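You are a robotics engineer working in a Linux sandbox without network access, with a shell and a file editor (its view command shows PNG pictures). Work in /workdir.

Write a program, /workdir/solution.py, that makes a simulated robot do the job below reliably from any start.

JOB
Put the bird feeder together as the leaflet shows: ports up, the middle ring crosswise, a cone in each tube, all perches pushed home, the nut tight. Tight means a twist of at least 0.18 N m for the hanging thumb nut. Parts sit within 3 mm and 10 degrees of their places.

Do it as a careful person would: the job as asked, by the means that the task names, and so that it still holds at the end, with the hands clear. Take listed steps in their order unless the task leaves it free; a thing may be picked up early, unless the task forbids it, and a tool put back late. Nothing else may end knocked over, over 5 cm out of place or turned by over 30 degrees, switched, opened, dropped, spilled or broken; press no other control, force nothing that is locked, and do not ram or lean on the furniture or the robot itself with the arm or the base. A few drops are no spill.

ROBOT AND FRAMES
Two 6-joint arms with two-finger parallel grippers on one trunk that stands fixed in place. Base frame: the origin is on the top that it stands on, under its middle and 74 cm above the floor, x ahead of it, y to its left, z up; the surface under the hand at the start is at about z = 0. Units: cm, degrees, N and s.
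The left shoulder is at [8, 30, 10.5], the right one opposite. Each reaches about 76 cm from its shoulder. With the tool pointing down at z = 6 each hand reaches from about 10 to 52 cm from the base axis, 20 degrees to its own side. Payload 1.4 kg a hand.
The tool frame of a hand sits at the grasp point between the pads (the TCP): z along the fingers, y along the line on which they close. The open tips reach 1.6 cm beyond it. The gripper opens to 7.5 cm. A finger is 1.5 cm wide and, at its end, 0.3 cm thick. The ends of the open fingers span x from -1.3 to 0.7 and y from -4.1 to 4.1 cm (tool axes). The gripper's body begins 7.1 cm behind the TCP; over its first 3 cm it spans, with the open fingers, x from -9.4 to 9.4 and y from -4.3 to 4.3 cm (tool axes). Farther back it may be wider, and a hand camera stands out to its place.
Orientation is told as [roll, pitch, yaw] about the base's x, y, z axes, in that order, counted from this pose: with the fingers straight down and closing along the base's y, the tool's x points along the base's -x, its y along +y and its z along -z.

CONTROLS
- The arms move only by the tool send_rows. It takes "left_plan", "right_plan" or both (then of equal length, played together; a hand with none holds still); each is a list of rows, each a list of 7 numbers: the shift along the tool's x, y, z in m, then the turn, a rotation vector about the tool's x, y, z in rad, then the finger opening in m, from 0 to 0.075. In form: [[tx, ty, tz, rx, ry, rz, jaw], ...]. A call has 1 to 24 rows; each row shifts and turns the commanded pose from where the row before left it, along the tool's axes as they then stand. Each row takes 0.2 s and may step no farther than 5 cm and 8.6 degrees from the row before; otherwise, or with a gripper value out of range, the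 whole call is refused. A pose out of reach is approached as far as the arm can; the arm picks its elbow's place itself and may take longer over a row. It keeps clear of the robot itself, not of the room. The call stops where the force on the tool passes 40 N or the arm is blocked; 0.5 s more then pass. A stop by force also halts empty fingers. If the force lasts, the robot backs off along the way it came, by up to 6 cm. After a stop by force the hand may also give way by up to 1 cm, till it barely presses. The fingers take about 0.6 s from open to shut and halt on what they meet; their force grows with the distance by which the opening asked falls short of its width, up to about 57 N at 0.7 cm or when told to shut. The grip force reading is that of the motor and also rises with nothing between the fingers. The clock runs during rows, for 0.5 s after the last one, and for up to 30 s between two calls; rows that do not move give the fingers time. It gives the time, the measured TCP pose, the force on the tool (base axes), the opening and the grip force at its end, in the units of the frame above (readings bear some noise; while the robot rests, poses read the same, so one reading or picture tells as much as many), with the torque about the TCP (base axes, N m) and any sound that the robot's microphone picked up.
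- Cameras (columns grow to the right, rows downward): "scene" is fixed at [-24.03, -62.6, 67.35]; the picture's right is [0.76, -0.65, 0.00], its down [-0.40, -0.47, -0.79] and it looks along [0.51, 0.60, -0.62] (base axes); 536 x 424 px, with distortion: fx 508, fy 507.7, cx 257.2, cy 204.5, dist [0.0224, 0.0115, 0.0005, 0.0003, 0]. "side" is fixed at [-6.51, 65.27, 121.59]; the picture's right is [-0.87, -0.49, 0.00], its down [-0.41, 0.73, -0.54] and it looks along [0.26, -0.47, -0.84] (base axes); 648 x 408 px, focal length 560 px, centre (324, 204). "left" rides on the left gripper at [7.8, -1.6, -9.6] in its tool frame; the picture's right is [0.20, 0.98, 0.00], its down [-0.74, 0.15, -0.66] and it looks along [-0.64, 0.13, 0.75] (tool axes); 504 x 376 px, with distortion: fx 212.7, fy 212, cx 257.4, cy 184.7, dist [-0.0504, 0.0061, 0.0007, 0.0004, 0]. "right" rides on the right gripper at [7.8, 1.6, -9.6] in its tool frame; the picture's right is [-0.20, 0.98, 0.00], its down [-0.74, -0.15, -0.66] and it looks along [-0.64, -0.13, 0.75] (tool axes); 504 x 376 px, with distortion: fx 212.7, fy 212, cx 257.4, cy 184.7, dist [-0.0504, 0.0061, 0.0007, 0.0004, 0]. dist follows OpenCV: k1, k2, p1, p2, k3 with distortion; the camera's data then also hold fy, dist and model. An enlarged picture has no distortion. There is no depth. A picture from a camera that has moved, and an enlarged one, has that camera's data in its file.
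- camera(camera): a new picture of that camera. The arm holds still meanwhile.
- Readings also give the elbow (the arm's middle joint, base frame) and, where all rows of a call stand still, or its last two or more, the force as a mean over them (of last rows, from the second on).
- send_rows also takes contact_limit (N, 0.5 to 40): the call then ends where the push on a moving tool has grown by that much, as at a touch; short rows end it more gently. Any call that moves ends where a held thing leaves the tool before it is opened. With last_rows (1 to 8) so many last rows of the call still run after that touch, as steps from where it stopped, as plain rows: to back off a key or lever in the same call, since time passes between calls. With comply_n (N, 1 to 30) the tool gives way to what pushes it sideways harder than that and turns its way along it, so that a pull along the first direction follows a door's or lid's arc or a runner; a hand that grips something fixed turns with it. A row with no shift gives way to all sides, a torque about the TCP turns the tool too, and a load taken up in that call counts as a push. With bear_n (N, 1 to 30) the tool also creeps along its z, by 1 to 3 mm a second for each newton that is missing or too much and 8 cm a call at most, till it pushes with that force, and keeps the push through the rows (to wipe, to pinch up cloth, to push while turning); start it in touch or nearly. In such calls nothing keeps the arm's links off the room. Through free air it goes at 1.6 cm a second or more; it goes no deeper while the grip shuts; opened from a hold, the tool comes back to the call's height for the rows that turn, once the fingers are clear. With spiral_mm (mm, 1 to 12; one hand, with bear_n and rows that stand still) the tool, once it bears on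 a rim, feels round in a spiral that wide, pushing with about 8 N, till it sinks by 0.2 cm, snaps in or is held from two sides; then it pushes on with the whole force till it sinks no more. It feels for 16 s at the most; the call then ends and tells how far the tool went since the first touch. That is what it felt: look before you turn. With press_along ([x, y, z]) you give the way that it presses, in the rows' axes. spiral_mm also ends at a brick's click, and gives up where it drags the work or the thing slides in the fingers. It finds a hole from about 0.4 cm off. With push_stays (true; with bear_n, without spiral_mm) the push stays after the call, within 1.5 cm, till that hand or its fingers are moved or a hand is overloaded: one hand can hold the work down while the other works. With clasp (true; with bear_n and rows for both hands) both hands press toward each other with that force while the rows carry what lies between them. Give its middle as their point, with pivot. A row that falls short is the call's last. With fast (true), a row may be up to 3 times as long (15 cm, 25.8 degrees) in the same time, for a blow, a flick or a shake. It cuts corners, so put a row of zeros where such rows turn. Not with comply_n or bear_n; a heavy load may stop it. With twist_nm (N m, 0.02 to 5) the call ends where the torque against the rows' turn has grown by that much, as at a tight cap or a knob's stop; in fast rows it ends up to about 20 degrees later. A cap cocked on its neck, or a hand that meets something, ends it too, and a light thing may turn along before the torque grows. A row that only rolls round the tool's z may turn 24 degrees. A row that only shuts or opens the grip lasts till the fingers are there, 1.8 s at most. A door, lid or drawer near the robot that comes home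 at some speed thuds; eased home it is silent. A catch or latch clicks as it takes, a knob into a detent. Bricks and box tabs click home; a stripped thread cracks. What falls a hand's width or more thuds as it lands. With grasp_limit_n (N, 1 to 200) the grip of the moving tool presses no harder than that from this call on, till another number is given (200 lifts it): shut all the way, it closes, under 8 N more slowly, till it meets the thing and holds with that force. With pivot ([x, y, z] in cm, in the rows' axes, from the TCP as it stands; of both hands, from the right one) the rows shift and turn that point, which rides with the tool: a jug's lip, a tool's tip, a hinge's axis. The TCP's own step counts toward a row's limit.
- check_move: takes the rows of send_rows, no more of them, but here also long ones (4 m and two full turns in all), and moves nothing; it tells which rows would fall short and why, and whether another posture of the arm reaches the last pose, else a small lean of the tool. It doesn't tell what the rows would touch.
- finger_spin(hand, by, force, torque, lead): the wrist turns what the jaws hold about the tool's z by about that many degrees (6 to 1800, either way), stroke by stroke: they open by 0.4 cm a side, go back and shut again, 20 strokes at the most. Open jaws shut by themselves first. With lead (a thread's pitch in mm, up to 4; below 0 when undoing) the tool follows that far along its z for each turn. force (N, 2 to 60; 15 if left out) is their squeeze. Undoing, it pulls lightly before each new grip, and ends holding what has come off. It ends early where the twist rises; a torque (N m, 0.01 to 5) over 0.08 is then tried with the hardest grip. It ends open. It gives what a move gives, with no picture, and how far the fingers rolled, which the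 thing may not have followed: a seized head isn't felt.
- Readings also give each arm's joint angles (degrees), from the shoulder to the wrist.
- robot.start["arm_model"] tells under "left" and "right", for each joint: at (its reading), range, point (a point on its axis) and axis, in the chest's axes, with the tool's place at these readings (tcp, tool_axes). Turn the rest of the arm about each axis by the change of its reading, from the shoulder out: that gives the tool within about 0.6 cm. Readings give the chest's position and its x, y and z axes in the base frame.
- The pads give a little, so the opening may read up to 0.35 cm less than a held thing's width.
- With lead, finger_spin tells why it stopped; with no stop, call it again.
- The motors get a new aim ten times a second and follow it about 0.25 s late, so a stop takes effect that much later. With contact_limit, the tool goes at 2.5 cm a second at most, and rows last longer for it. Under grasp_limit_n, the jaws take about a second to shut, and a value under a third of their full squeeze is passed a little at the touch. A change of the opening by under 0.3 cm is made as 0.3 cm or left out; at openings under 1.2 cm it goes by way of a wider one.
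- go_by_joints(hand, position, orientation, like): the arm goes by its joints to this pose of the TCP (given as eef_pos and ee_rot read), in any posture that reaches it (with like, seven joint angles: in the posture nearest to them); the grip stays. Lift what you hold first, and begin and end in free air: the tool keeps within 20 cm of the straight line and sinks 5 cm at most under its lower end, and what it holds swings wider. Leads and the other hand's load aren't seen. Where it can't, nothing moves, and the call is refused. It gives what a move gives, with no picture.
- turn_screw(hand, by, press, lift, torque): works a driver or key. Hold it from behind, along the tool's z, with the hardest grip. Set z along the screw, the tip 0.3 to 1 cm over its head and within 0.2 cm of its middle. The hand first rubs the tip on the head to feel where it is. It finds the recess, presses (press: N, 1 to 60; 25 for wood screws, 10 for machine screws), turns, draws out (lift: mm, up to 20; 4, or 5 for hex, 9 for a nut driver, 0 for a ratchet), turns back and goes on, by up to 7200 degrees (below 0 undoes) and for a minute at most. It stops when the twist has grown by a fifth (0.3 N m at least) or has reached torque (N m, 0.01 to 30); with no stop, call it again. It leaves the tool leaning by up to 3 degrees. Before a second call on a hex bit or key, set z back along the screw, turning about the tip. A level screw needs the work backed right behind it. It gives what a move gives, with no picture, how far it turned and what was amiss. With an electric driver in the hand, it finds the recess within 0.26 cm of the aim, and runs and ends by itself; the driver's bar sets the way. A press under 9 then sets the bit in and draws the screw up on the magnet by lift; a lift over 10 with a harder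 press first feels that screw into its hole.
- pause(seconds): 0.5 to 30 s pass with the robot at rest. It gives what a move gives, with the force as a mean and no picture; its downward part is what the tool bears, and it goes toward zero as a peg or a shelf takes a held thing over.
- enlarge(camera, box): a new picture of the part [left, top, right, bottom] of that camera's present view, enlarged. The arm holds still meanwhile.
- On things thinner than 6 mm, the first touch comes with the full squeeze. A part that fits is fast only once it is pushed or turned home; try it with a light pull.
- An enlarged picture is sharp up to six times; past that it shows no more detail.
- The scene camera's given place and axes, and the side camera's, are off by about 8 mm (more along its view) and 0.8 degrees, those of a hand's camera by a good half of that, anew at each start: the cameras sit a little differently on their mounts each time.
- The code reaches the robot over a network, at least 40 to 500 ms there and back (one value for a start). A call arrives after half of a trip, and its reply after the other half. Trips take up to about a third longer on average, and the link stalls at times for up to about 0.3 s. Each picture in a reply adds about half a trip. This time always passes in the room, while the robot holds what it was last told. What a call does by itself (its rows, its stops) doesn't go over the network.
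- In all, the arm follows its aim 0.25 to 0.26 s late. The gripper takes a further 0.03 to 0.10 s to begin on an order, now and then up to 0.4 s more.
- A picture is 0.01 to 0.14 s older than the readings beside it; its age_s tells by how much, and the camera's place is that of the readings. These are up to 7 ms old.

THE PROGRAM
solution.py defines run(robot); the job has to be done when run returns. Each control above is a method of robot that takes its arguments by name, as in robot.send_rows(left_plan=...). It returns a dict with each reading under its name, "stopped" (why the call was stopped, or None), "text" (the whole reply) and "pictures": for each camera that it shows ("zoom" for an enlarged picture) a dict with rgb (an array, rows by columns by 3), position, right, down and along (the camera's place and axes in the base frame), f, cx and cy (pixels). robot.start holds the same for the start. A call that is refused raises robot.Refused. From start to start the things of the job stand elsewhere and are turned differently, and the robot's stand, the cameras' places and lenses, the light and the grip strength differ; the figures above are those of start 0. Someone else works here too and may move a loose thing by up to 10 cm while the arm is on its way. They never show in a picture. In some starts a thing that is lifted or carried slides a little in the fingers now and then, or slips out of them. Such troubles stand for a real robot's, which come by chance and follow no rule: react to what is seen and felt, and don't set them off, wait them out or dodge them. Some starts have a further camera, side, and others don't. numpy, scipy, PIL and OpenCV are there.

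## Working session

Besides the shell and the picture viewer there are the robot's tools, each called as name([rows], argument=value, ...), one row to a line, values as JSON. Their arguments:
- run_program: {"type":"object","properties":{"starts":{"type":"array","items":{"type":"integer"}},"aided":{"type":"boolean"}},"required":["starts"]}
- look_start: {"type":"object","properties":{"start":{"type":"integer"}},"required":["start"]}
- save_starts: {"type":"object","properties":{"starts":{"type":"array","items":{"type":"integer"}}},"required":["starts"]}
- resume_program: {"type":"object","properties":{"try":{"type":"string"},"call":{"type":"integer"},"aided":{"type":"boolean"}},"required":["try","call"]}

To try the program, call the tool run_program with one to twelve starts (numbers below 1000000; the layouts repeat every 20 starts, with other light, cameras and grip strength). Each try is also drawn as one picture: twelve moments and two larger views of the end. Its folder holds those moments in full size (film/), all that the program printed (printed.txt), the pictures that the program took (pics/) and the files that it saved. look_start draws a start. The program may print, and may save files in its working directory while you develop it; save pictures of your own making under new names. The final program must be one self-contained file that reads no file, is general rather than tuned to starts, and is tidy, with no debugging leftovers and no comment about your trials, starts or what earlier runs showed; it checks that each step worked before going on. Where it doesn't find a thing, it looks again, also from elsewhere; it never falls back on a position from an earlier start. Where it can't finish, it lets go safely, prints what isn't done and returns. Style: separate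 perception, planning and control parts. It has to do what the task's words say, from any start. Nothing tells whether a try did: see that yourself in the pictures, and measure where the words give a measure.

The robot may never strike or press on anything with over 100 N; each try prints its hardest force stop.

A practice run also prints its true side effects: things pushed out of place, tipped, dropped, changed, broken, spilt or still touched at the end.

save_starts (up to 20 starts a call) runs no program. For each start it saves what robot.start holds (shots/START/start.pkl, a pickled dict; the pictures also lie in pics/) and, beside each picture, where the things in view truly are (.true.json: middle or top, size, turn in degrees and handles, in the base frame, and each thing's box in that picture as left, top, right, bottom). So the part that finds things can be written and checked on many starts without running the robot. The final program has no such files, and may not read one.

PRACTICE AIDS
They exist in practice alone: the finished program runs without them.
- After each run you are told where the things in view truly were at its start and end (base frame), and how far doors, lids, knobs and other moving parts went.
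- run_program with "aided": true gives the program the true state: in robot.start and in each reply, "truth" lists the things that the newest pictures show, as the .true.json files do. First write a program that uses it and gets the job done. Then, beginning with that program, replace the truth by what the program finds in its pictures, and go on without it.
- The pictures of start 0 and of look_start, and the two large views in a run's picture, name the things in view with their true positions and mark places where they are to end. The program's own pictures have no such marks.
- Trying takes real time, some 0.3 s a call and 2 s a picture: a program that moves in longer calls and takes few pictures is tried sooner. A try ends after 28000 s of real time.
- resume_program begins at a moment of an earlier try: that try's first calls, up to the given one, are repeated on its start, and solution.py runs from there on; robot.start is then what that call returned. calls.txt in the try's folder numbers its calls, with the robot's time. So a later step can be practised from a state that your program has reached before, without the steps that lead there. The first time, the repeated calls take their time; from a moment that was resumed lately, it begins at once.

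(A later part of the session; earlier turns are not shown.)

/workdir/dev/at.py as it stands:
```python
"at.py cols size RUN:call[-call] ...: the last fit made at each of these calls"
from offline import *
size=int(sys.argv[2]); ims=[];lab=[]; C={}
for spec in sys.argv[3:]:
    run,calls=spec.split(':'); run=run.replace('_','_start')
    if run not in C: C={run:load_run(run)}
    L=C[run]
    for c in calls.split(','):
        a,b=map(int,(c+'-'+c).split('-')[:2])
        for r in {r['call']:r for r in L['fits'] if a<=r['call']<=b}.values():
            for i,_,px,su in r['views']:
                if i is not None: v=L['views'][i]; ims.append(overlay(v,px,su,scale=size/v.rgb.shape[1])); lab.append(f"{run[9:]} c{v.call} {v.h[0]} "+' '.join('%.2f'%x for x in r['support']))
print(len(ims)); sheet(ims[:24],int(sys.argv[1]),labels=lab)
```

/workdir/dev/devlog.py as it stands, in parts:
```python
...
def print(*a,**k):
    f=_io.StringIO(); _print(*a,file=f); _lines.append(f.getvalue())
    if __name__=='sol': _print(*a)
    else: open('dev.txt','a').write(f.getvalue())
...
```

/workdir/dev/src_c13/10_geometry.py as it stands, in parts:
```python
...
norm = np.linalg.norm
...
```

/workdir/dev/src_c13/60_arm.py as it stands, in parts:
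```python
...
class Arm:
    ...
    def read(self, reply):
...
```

View /workdir/dev/m.png

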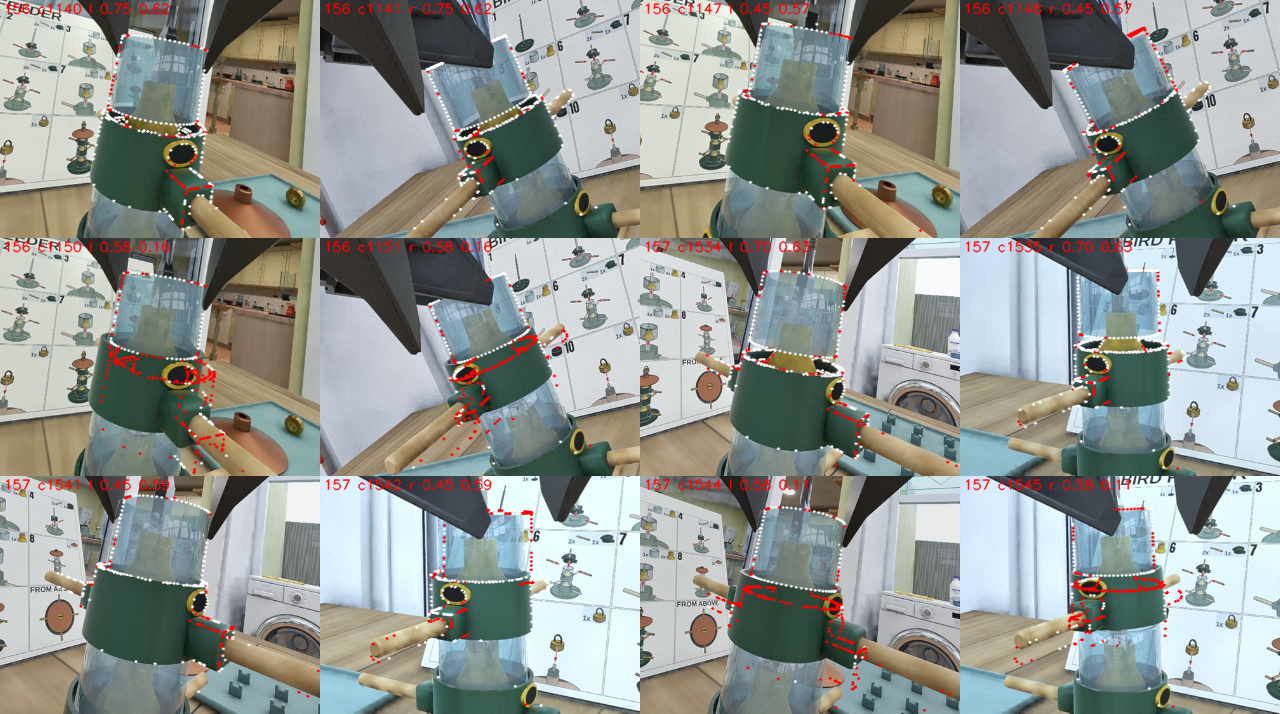

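```bash
cd /workdir; for s in 164:134,181 164:455,527 165:276,300 165:394,446 166:128,148 156:241,263; do echo "--- $s"; sed -n ${s#*:}p runs/040_start${s%:*}/dev.txt | grep -v "climb\|stack\|down \|ways\|handiest\|palm" | awk '/relate/{match($0,/\] [0-9.]+ \[[^]]*\]/); r=substr($0,RSTART+2,RLENGTH-2); next} /rel /{if($0!~/ 2[345]\.[0-9]/) print $0, r; next} {print}' | cut -c1-120; done
```

```text
--- 164:134,181
   rel [ 0.07 -0.01  5.44] [-0.06  0.21] 1.66 [0.68 0.59]
   rel [-0.21  0.36  4.93] [ 5.44 -8.46] 1.36 [0.41 0.6 ]
   landed [-0.21  0.36  0.53] 0.59
   rel [-0.11  0.21  4.97] [-1.    1.08] 1.22 [0.4  0.49]
   rel [-0.1   0.19  4.82] [ 2.38 -3.96] 1.16 [0.42 0.6 ]
   landed [-0.1   0.19  0.42] 0.27
   seated [ 0.12 -0.23  0.26] [-3.29  4.52] 3 [0.56 0.69]
   seated [ 0.1  -0.18  0.22] [-2.97  4.41] -2 [0.55 0.7 ]
   TRUE []
   held tube [-0.98 -0.02  0.97 -1.87 -2.46  0.53] 0.60/0.98 4.88
   rel [0.73 0.82 4.81] [-3.65  1.25] 1.28 [0.28 0.58]
!! 535 the tube and the rod aren't to be seen together
== call 535 trouble t=678 real 1508
   yaw [24.87 -3.68  0.13] 0.62 []
   seated [0.   0.05 0.18] [-0.27  2.11] 0 [0.54 0.66]
   seated [-0.03 -0.09  0.21] [-0.7   2.65] 0 [0.56 0.65]
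   TRUE []
== call 579 step5 t=730 real 1620
--- 164:455,527
   held tube [-0.03 -0.04  0.02  2.64 -0.32  1.  ] 0.69/0.99 4.95
   rel [-0.01 -0.12 16.95] [-0.19 -0.27] 1.87 [0.76 0.59]
   rel [ 0.1   0.05 16.23] [-2.69 -3.18] 1.53 [0.53 0.53]
   landed [0.1  0.05 0.63] 0.4
   rel [-0.04 -0.35 16.63] [2.66 3.18] 1.58 [0.74 0.56]
   rel [ 0.39  0.4  16.21] [-3.51 -4.76] 1.37 [0.47 0.53]
   landed [0.39 0.4  0.61] 0.82
!! 1580 the tube and the rod aren't to be seen together
== call 1580 trouble t=2072 real 4447
   held tube [-0.1   0.01  0.02 -1.11 -2.9  -0.69] 0.75/0.99 4.95
   yaw [24.91 -3.97  0.15] 0.53 []
   lying tube [-0.07  0.18 -0.02  0.11 -0.04 -3.33] 0.72/0.99
   held tube [-0.09  0.01 -0.09  1.65 -1.44  0.83] 0.66/0.98 4.82
   held tube [ 0.04 -0.01 -0.01 -1.09  0.95 -0.63] 0.80/0.98 4.82
   rel [ 0.58  0.84 17.89] [-2.36 -2.64] 1.51 [0.69 0.49]
   rel [ 0.66  0.93 17.87] [-2.09 -2.65] 1.51 [0.67 0.44]
   rel [ 0.64  0.69 17.87] [-2.01 -2.53] 1.46 [0.64 0.42]
   rel [ 0.53  0.9  17.92] [-2.05 -2.48] 1.48 [0.66 0.49]
   rel [ 0.61  1.01 17.86] [-2.15 -2.89] 1.51 [0.65 0.49]
   rel [ 0.77  0.89 17.89] [-2.14 -3.15] 1.52 [0.67 0.49]
   rel [ 0.93  0.76 17.89] [-2.09 -2.83] 1.5 [0.68 0.41]
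   rel [ 0.62  0.95 17.9 ] [-2.   -2.81] 1.52 [0.67 0.49]
   rel [ 0.57  0.98 17.9 ] [-2.28 -2.58] 1.46 [0.67 0.49]
   rel [ 0.55  0.96 17.92] [-2.05 -2.62] 1.54 [0.66 0.48]
!! 1714 the tube doesn't go into its ring
== call 1714 trouble t=2228 real 4749
--- 165:276,300
   held tube [-0.12 -0.07 -0.57  0.95 -8.84  0.57] 0.65/0.99 4.86
   rel [-0.01 -0.02 11.22] [-0.4  -0.08] 1.72 [0.66 0.66]
   rel [ 0.19  0.3  10.43] [-0.38  0.09] 1.5 [0.37 0.59]
   landed [0.19 0.3  0.43] 0.43
   rel [-0.1  -0.14 11.07] [-0.01 -0.54] 1.59 [0.67 0.63]
   rel [-0.01 -0.   10.33] [2.11 2.28] 1.61 [0.66 0.61]
   landed [-0.01 -0.    0.33] 0.01
   seated [-0.11  0.15  0.36] [0.95 1.79] 0 [0.49 0.65]
   TRUE []
== call 938 step8 t=1318 real 3097
--- 165:394,446
   rel [ 0.02  0.1  16.7 ] [ 0.57 -0.32] 1.72 [0.71 0.64]
   rel [ 0.51 -0.53 15.98] [ 0.76 -0.79] 1.29 [0.51 0.58]
   landed [ 0.51 -0.53  0.38] 0.77
   [1250] left heard: thud
!! 1250 the tube and the rod aren't to be seen together
== call 1250 trouble t=1732 real 4030
   held tube [ 0.1  -0.04 -0.31 -0.06  0.03 -0.22] 0.73/0.99 4.93
   yaw [28.14 -1.2  -0.  ] 0.58 []
   lying tube [ 0.27 -0.27 -0.01 -0.04 -0.15  0.71] 0.66/0.99
   held tube [ 0.12 -0.06 -0.35  0.01  0.24  0.15] 0.73/0.99 4.86
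   held tube [-0.03  0.02  0.01 -0.23 -0.53  0.13] 0.70/0.99 4.86
   rel [-0.22  0.31 16.73] [-0.01 -0.08] 1.64 [0.67 0.63]
   rel [ 0.23 -0.32 15.99] [-0.86  0.64] 1.26 [0.45 0.56]
   landed [ 0.23 -0.32  0.39] 0.43
   rel [-0.02  0.13 16.54] [ 1.24 -1.3 ] 1.52 [0.66 0.56]
   rel [ 0.24 -0.37 15.96] [ 1.78 -2.22] 1.24 [0.37 0.57]
   landed [ 0.24 -0.37  0.36] 0.45
!! 1356 the tube and the rod aren't to be seen together
--- 166:128,148
   held tube [ 0.04  0.01 -0.04  1.23  0.51  1.02] 0.76/0.99 4.94
   rel [-0.16  0.72 26.12] [-0.65 -0.16] 1.71 [0.65 0.67]
   rel [ 0.26 -0.09  5.04] [0.18 0.04] 1.78 [0.69 0.58]
   rel [-0.03  0.14  4.78] [ 1.49 -1.78] 1.53 [0.55 0.54]
   landed [-0.03  0.14  0.38] 0.18
   seated [ 0.04 -0.03  0.3 ] [ 0.65 -0.71] 0 [0.67 0.65]
   TRUE []
== call 507 step5 t=841 real 1745
--- 156:241,263
   rel [ 0.07  0.22 11.04] [-0.36  0.2 ] 1.62 [0.61 0.59]
   rel [ 0.21 -0.33 10.41] [-0.83  0.35] 1.42 [0.48 0.59]
   landed [ 0.21 -0.33  0.41] 0.45
   rel [-0.15  0.21 10.94] [ 0.6  -0.19] 1.47 [0.59 0.57]
   rel [-0.09 -0.08 10.47] [ 0.54 -0.73] 1.5 [0.64 0.56]
   landed [-0.09 -0.08  0.47] 0.24
   seated [-0.02  0.01  0.36] [ 1.71 -0.7 ] 1 [0.61 0.66]
   TRUE []
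== call 809 step8 t=1458 real 3112
```

```bash
cd /workdir; sed -n 156,275p src/60_arm.py; sed -n 1,27p dev/devlog.py | cut -c1-260
```

```text
        aims, before, (force, rider) = [self.aim], self.q, self.push
        for q in path:
            share = np.clip((q - before) / np.radians(0.1), -1, 1)
            self.lead = self.lead * (1 - np.abs(share)) + FRICTION_LAG * share
            self.q_goal = before = q
            step = difference(self.told_for(q + self.lead + self.chain.strain(q, force, rider)), aims[-1])
            pieces = int(max(norm(step[:3]) / 4.8, norm(step[3:]) / np.radians(8.3)) / stride) + 1
            aims += [nudged(aims[-1], step * (k + 1) / pieces) for k in range(pieces)]
        return aims

    def rows_for(self, aims):
        steps = [inverse(a) @ b for a, b in zip(aims, aims[1:])]
        return [np.r_[step[:3, 3] / 100, rotation_vector(step[:3, :3]), self.jaw / 100].round(9).tolist()
                for step in steps]

    def halted(self, leg, text):
        """Finds the commanded pose again after a stop on the way through these aims."""
        self.aim, self.q_goal = self.told, self.q
        self.lead, self.push = np.zeros(6), NO_PUSH
        if "on the row's line" in text:
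            line = [nudged(a, t * difference(b, a)) for a, b in zip(leg, leg[1:])
                    for t in np.linspace(0, 1, 20)]
            self.aim = min(line, key=lambda aim: norm(difference(aim, self.told) / doubt(1, 10)))

    def sweep(self, waypoints, speed=22, rest=1):
        """Goes by the joints through the waypoints, at about that many cm a second."""
        path, q = [], self.q_goal
        for goal in waypoints:
            way = np.abs((goal - q) * PACE).max()
            path += [q + (goal - q) * t for t in eased(int(way / (0.2 * speed)) + 1)]
            q = goal
        return play({self: path}, rest)

    def path_through(self, poses):
        q, path = self.q_goal, []
        for pose in poses:
            solved = self.chain.solve(pose, q)
            q = q if solved is None else solved
            path.append(q)
        return path

    def line(self, goal, speed=8, rest=0, **options):
        """Goes straight to a pose, at about that many cm a second."""
        start, step = self.goal, difference(goal, self.goal)
        count = int(max(norm(step[:3]), 20 * norm(step[3:])) / (0.2 * speed)) + 1
        return play({self: self.path_through(nudged(start, step * t) for t in eased(count))}, rest, **options)

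    def swing(self, spot, degrees, speed=35, **options):
        """Goes round the vertical through the spot, at about that many degrees a second."""
        start = shift(-spot) @ self.goal
        poses = [shift(spot) @ turn(Z, degrees * t) @ start for t in eased(int(abs(degrees) / (0.2 * speed)) + 1)]
        return play({self: self.path_through(poses)}, **options)

    def anchor(self):
        """In free air the hand rests near its commanded pose; takes that up anew, and says so, if it doesn't."""
        astray = norm(difference(self.aim, self.told) / doubt(1.5, 3)) > 1
        if astray:
            print("   ASTRAY", DEV.calls, self.name, difference(self.aim, self.told) / doubt(1, 1))  # DEV
            self.aim, self.q_goal, self.lead = self.told, self.q, np.zeros(6)
        return astray

    def trim(self):
        """After a move through free air: learns from how far the arm has ended off its goal."""
        miss = difference(self.told, self.told_for(self.q_goal))
        if self.anchor():
            return np.inf
        self.aim = nudged(self.aim, miss * np.repeat([0.4, 0.2], 3))
        return norm(miss[:3])

    def settle(self, goal, within=0.15, tries=3):
        """Goes straight to a pose in free air, and again while it ends too far off."""
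        free = self.force[2]
        for _ in range(tries):
            self.line(goal, 6)
            if self.force[2] > free + 13 and self.lag[2] > 0.35:
                raise Trouble(f"the {self.name} hand has come down on something")
            if self.trim() < within:
                break

    def touch_down(self, goal):
        """Comes down to a pose in small steps, or till something bears the hand."""
        self.line(shift(0.8 * Z) @ goal, 5)
        free = self.force[2]
        for height in (0.5, 0.25, 0.05, -0.1):
            self.line(shift(height * Z) @ goal)
            print("   down", height, round(self.force[2] - free, 1), self.lag)  # DEV
            if self.force[2] > free + 6:
                break

    @contextmanager
    def backing_out(self):
        """Takes the hand straight back to where it is now if there is trouble."""
        start = self.goal
        try:
            yield
        except Trouble:
            self.push = self.partner.push = NO_PUSH
            with suppress(Trouble):
                self.line(start, 4)
            raise

    def exert(self, force, point):
        """From the next move on, the hand pushes with that force at that point."""
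        self.push = force, shift(transform(inverse(self.goal), point))

    def strength(self, way, point):
        """The most force that it can exert that way at the point, as its command may lead only so far."""
        strain = self.chain.strain(self.q_goal, way, shift(transform(inverse(self.goal), point)))
        lead = difference(self.chain.forward(self.q_goal + strain), self.goal)
        return min(10.5 / norm(lead[:3]), np.radians(22.5) / norm(lead[3:]))

    def bear_down(self, forces, point):
        """Presses down at the point with one of the forces after the other."""
        for force in forces:
            self.exert(-force * Z, point)
            play({self: [self.q_goal]})

    def set_jaw(self, opening, **options):
        self.jaw = min(OPEN, opening)
        return play({self: []}, 1, **options)

import pickle as _pk, time as _time, io as _io, base64 as _b64, zlib as _zl, traceback as _tb
class _Dev:
    def __init__(s): s.views=[]; s.moves=[]; s.tag=''; s.truth=None; s.calls=0; s.t0=_time.time(); s.reply=None; s.fits=[]; s.notes=[]; s.checks={}; s.arms=[]
    def view(s,arm,view,reply):
        s.calls+=1; view.h=arm.name if arm else 'fixed'; view.tag=s.tag; view.call=s.calls; view.truth=s.truth=reply.get('truth')
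        view.hands=[(a.place,a.width) for a in ((arm,arm.partner) if arm else ())]
        view.index=len(s.views); s.views.append({k:(s.spool(v) if k=='rgb' else v) for k,v in view.__dict__.items() if k not in('blinds','edges','grain','hsv','free') and not k.startswith('_')})
    def spool(s,rgb):
        data=cv2.imencode('.png',rgb)[1].tobytes()
        with open('views.bin','ab') as f: at=f.tell(); f.write(data)
        return at,len(data)
    def move(s,arm,plan,options,reply):
        s.calls+=1; s.truth=reply.get('truth'); s.reply=reply
        s.moves.append(dict(call=s.calls,h=arm.name,tag=s.tag,opt=options,aim=arm.aim,told=arm.told,q=arm.q,q_goal=arm.q_goal,pose=arm.place,goal=arm.goal,d={k:v for k,v in reply.items() if k!='pictures'}))
        extra=[l for l in reply['text'].split('\n') if not l.startswith(('left_','right_','chest','time_s','left joints allow','right joints allow','stops so far'))]
        if extra: print('   [%d]'%s.calls,arm.name,' | '.join(extra)[:200])
    def fit(s,guesses,views,marks):
        rec=dict(tag=s.tag,call=s.calls,poses=[g.pose for g in guesses],support=[g.support for g in guesses],views=[])
        for j,v in enumerate(views):
            px=[];su=[]
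            for i,g in enumerate(guesses):
                m=marks[i*len(views)+j]
                if len(m)>2:
                    _,p,n,ga=project_marks(g.shape,g.pose,m,v); px.append(p); su.append(nearest_edges(v,p,n,np.hypot(.02*norm(ga,axis=1),.9))[1])
            rec['views'].append((getattr(v,'index',None),v.pose,np.concatenate(px).astype(np.float32) if px else np.zeros((0,2)),np.concatenate(su).astype(np.float16) if px else np.zeros(0)))
        s.fits.append(rec)
```

```bash
cd /workdir/dev; python3 at.py 6 300 040_164:455-580 ; cp m.png m2.png; python3 at.py 6 300 040_164:1555-1580 040_165:1236-1250,1325-1356
```

```text
34
28
```

View /workdir/dev/m2.png

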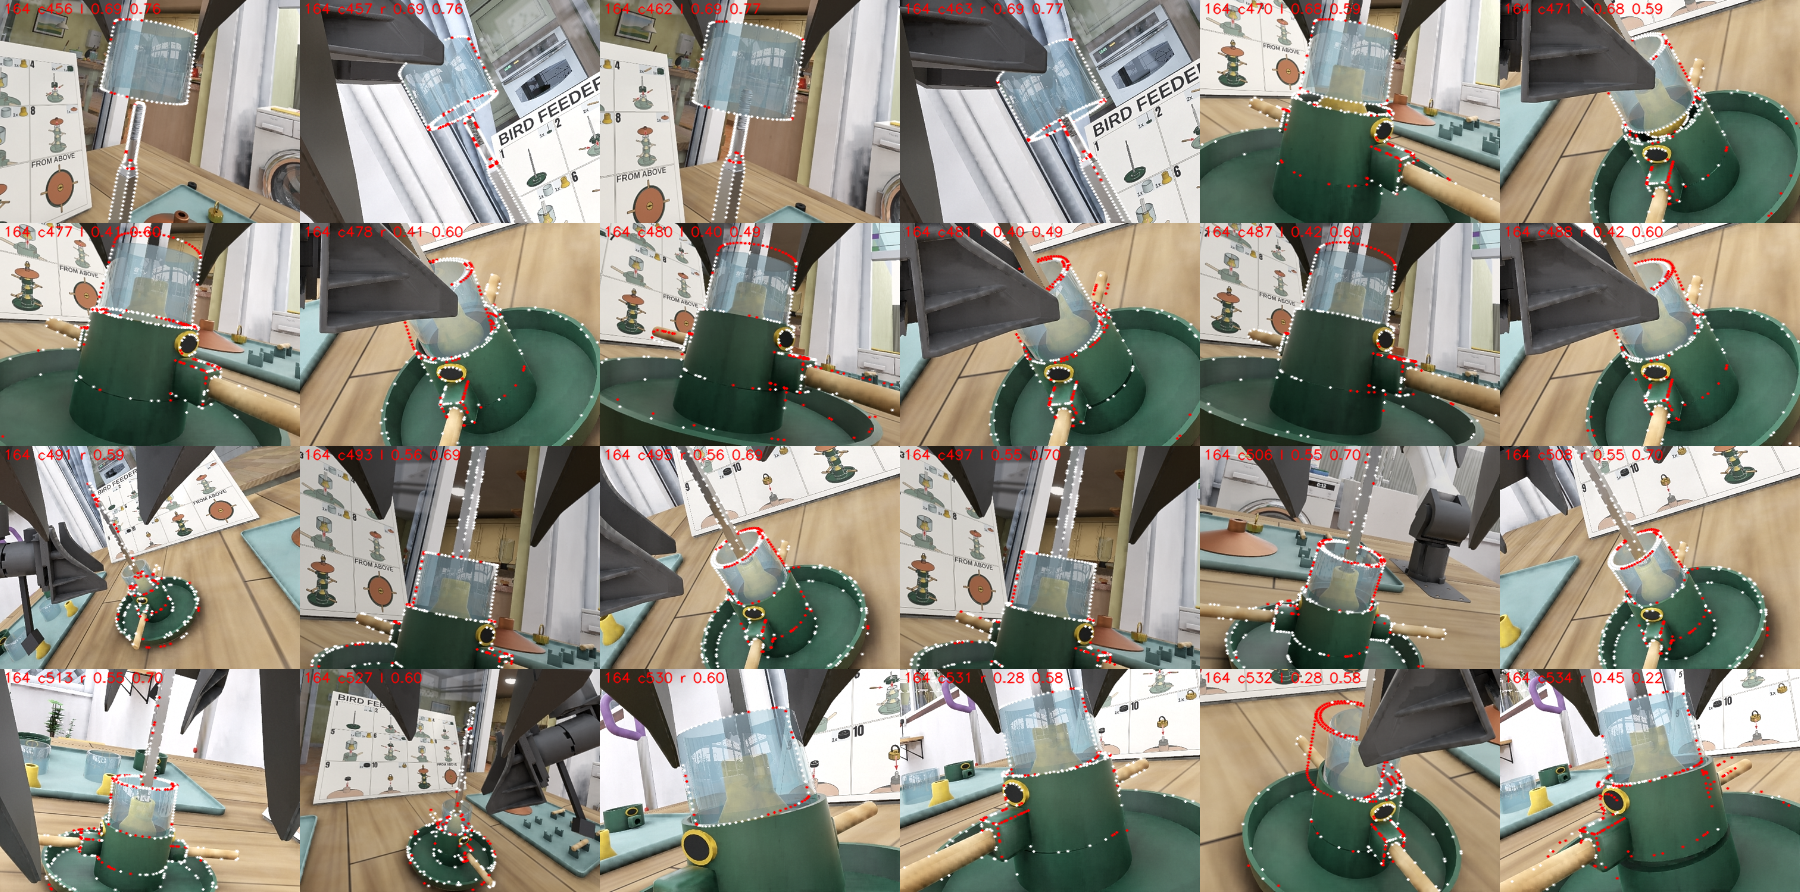

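View /workdir/dev/m.png

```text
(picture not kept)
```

```bash
cd /workdir/dev; cat t134.py; cat > t137.py <<'E'
import glob,re,numpy as np
np.set_printoptions(precision=2,suppress=True,linewidth=200)
num=lambda s:[float(x) for x in re.findall(r'-?\d+\.?\d*',s)]
rows=[]
for f in sorted(glob.glob('../runs/0[34]*_start*/dev.txt')):
    L=open(f).read().split('\n'); tube=False; done=False
    for i,l in enumerate(L):
        if l.startswith('   lying'): tube='tube' in l; done=False
        if tube and not done and l.startswith('   rel ') and num(l)[2]<20:
            done=True
            s=next((m for m in L[i:i+25] if m.startswith('   seated')),None)
            if s is None: continue
            r=num(L[i-1]); s=num(s); rows.append((np.hypot(*s[3:5]),f[8:-8],np.array(num(l)),np.array(r[:3]),np.array(num(L[i-3])[:3]),np.array(r[3:6]),np.array(r[6:9]),np.array(s[:3])))
rows.sort(key=lambda r:-r[0])
print(len(rows))
for r in rows[:14]: print('%.1f'%r[0],*r[1:])
print(np.percentile([r[0] for r in rows],[50,75,90]))
print('corr',np.percentile([np.linalg.norm(r[6]) for r in rows],[50,75,90,97]), 'height',np.percentile([(r[2][2]-4.4)%5.6 for r in rows],[2,10,50,90]))
E
python3 t137.py
```

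```text
"first placements of tubes: last sight, outcome"
import glob,re,sys
for f in sorted(r for p in sys.argv[1:] for r in glob.glob(f'/workdir/runs/{p}/dev.txt')):
    t=open(f).read(); out=[]
    for k in (4,7,10):
        m=re.search(r'step%d t=.*?(handiest (\w+) \S+ (\S+).*?)   TRUE (.*?)\n'%k,t,re.S)
        if not m: continue
        rel=re.findall(r'   rel \[(.*?)\] \[(.*?)\]',m.group(1)); tu=re.search(r"' tube', \[.*?, ([\d.]+)\], \S+, (\d+)",m.group(4))
        if rel and tu:
            x,y,z=map(float,rel[-1][0].split()); out.append('%s%s %.2f %.2f %.2f>%.1f/%s'%(m.group(2)[0],m.group(3),x,y,z-4.4-5.6*(k-4)/3,float(tu.group(1))-6.3-5.6*(k-4)/3,tu.group(2)))
    print(f.split('/')[-2][-3:],' | '.join(out))
132
15.8 036_start134 [ 0.24 -0.03  5.4  -0.11 -0.84] [-0.12  0.   -0.36] [-0.24  0.   -0.48] [1.68 0.71 0.61] [-0.03 -0.01  0.01] [0.55 0.08 0.22]
14.2 038_start137 [-0.07 -0.02 11.23  0.06  0.68] [-0.36  0.    0.  ] [-0.12  0.   -0.12] [1.47 0.6  0.61] [-0.02  0.04  0.  ] [ 0.29 -0.32  0.34]
9.5 030_start122 [-0.01 -0.3  11.05  0.11  0.13] [-0.24  0.12  0.24] [-0.36  0.36  0.12] [1.36 0.44 0.62] [-0.01 -0.01 -0.01] [-0.27  0.18  0.21]
7.1 040_start158 [ 0.03  0.01 11.21  0.05  0.17] [0.   0.12 0.  ] [-0.24  0.12  0.  ] [1.67 0.66 0.62] [0.01 0.01 0.01] [ 0.18 -0.11  0.17]
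6.7 038_start144 [-0.57 -1.14 11.11  0.24 -0.17] [-0.48 -0.6   0.24] [-0.12 -0.24  0.12] [1.13 0.55 0.54] [-0.41 -0.67  0.06] [0.28 0.51 0.34]
5.6 040_start165 [ 0.14  0.1  16.7   0.31  0.34] [-0.12 -0.12 -0.48] [-0.24 -0.12 -0.48] [1.76 0.65 0.67] [-0.01  0.    0.01] [-0.29  0.18  0.31]
5.6 040_start164 [ 0.07 -0.01  5.44 -0.06  0.21] [-0.12 -0.24  0.12] [-0.12 -0.12  0.  ] [1.66 0.68 0.59] [-0.02  0.02 -0.  ] [ 0.12 -0.23  0.26]
4.8 040_start158 [-0.15  0.07 16.74  0.06 -0.19] [ 0.12 -0.24  0.  ] [ 0.12 -0.12  0.  ] [1.87 0.69 0.62] [-0.02 -0.02 -0.  ] [0.15 0.22 0.16]
4.2 030_start115 [-0.1  -0.07 10.93 -0.7   0.65] [-0.24  0.12  0.36] [-0.12  0.12  0.36] [1.69 0.6  0.61] [-0.01  0.02  0.03] [-0.06  0.09  0.34]
3.7 038_start140 [-0.04 -0.08  5.44  0.34 -0.24] [0.12 0.12 0.  ] [0.12 0.12 0.  ] [1.61 0.61 0.61] [-0.08  0.05 -0.03] [ 0.01 -0.03  0.3 ]
3.5 038_start153 [-0.1  -0.1  16.73 -0.67  0.13] [-0.12  0.36  0.24] [0.   0.36 0.24] [1.65 0.57 0.57] [-0.01  0.01  0.01] [-0.22  0.05  0.42]
2.8 036_start123 [ 0.04  0.09 11.09 -0.38 -0.04] [-0.12 -0.24  0.24] [-0.24 -0.24  0.12] [1.66 0.67 0.61] [-0.03  0.08  0.  ] [ 0.01 -0.05  0.35]
2.8 040_start157 [-0.12  0.27  5.68 -0.81  0.65] [-0.36 -0.12 -0.24] [ 0.   -0.48 -0.24] [1.65 0.66 0.62] [-0.   -0.    0.03] [-0.06  0.07  0.36]
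2.8 030_start107 [-0.02 -0.12 16.69 -0.03  0.3 ] [-0.12 -0.24 -0.12] [-0.12 -0.24 -0.12] [1.54 0.61 0.6 ] [-0.04  0.03 -0.  ] [-0.3   0.21  0.43]
[1.07 1.66 2.73]
corr [0.04 0.06 0.09 0.13] height [0.69 0.92 1.1  1.29]
```

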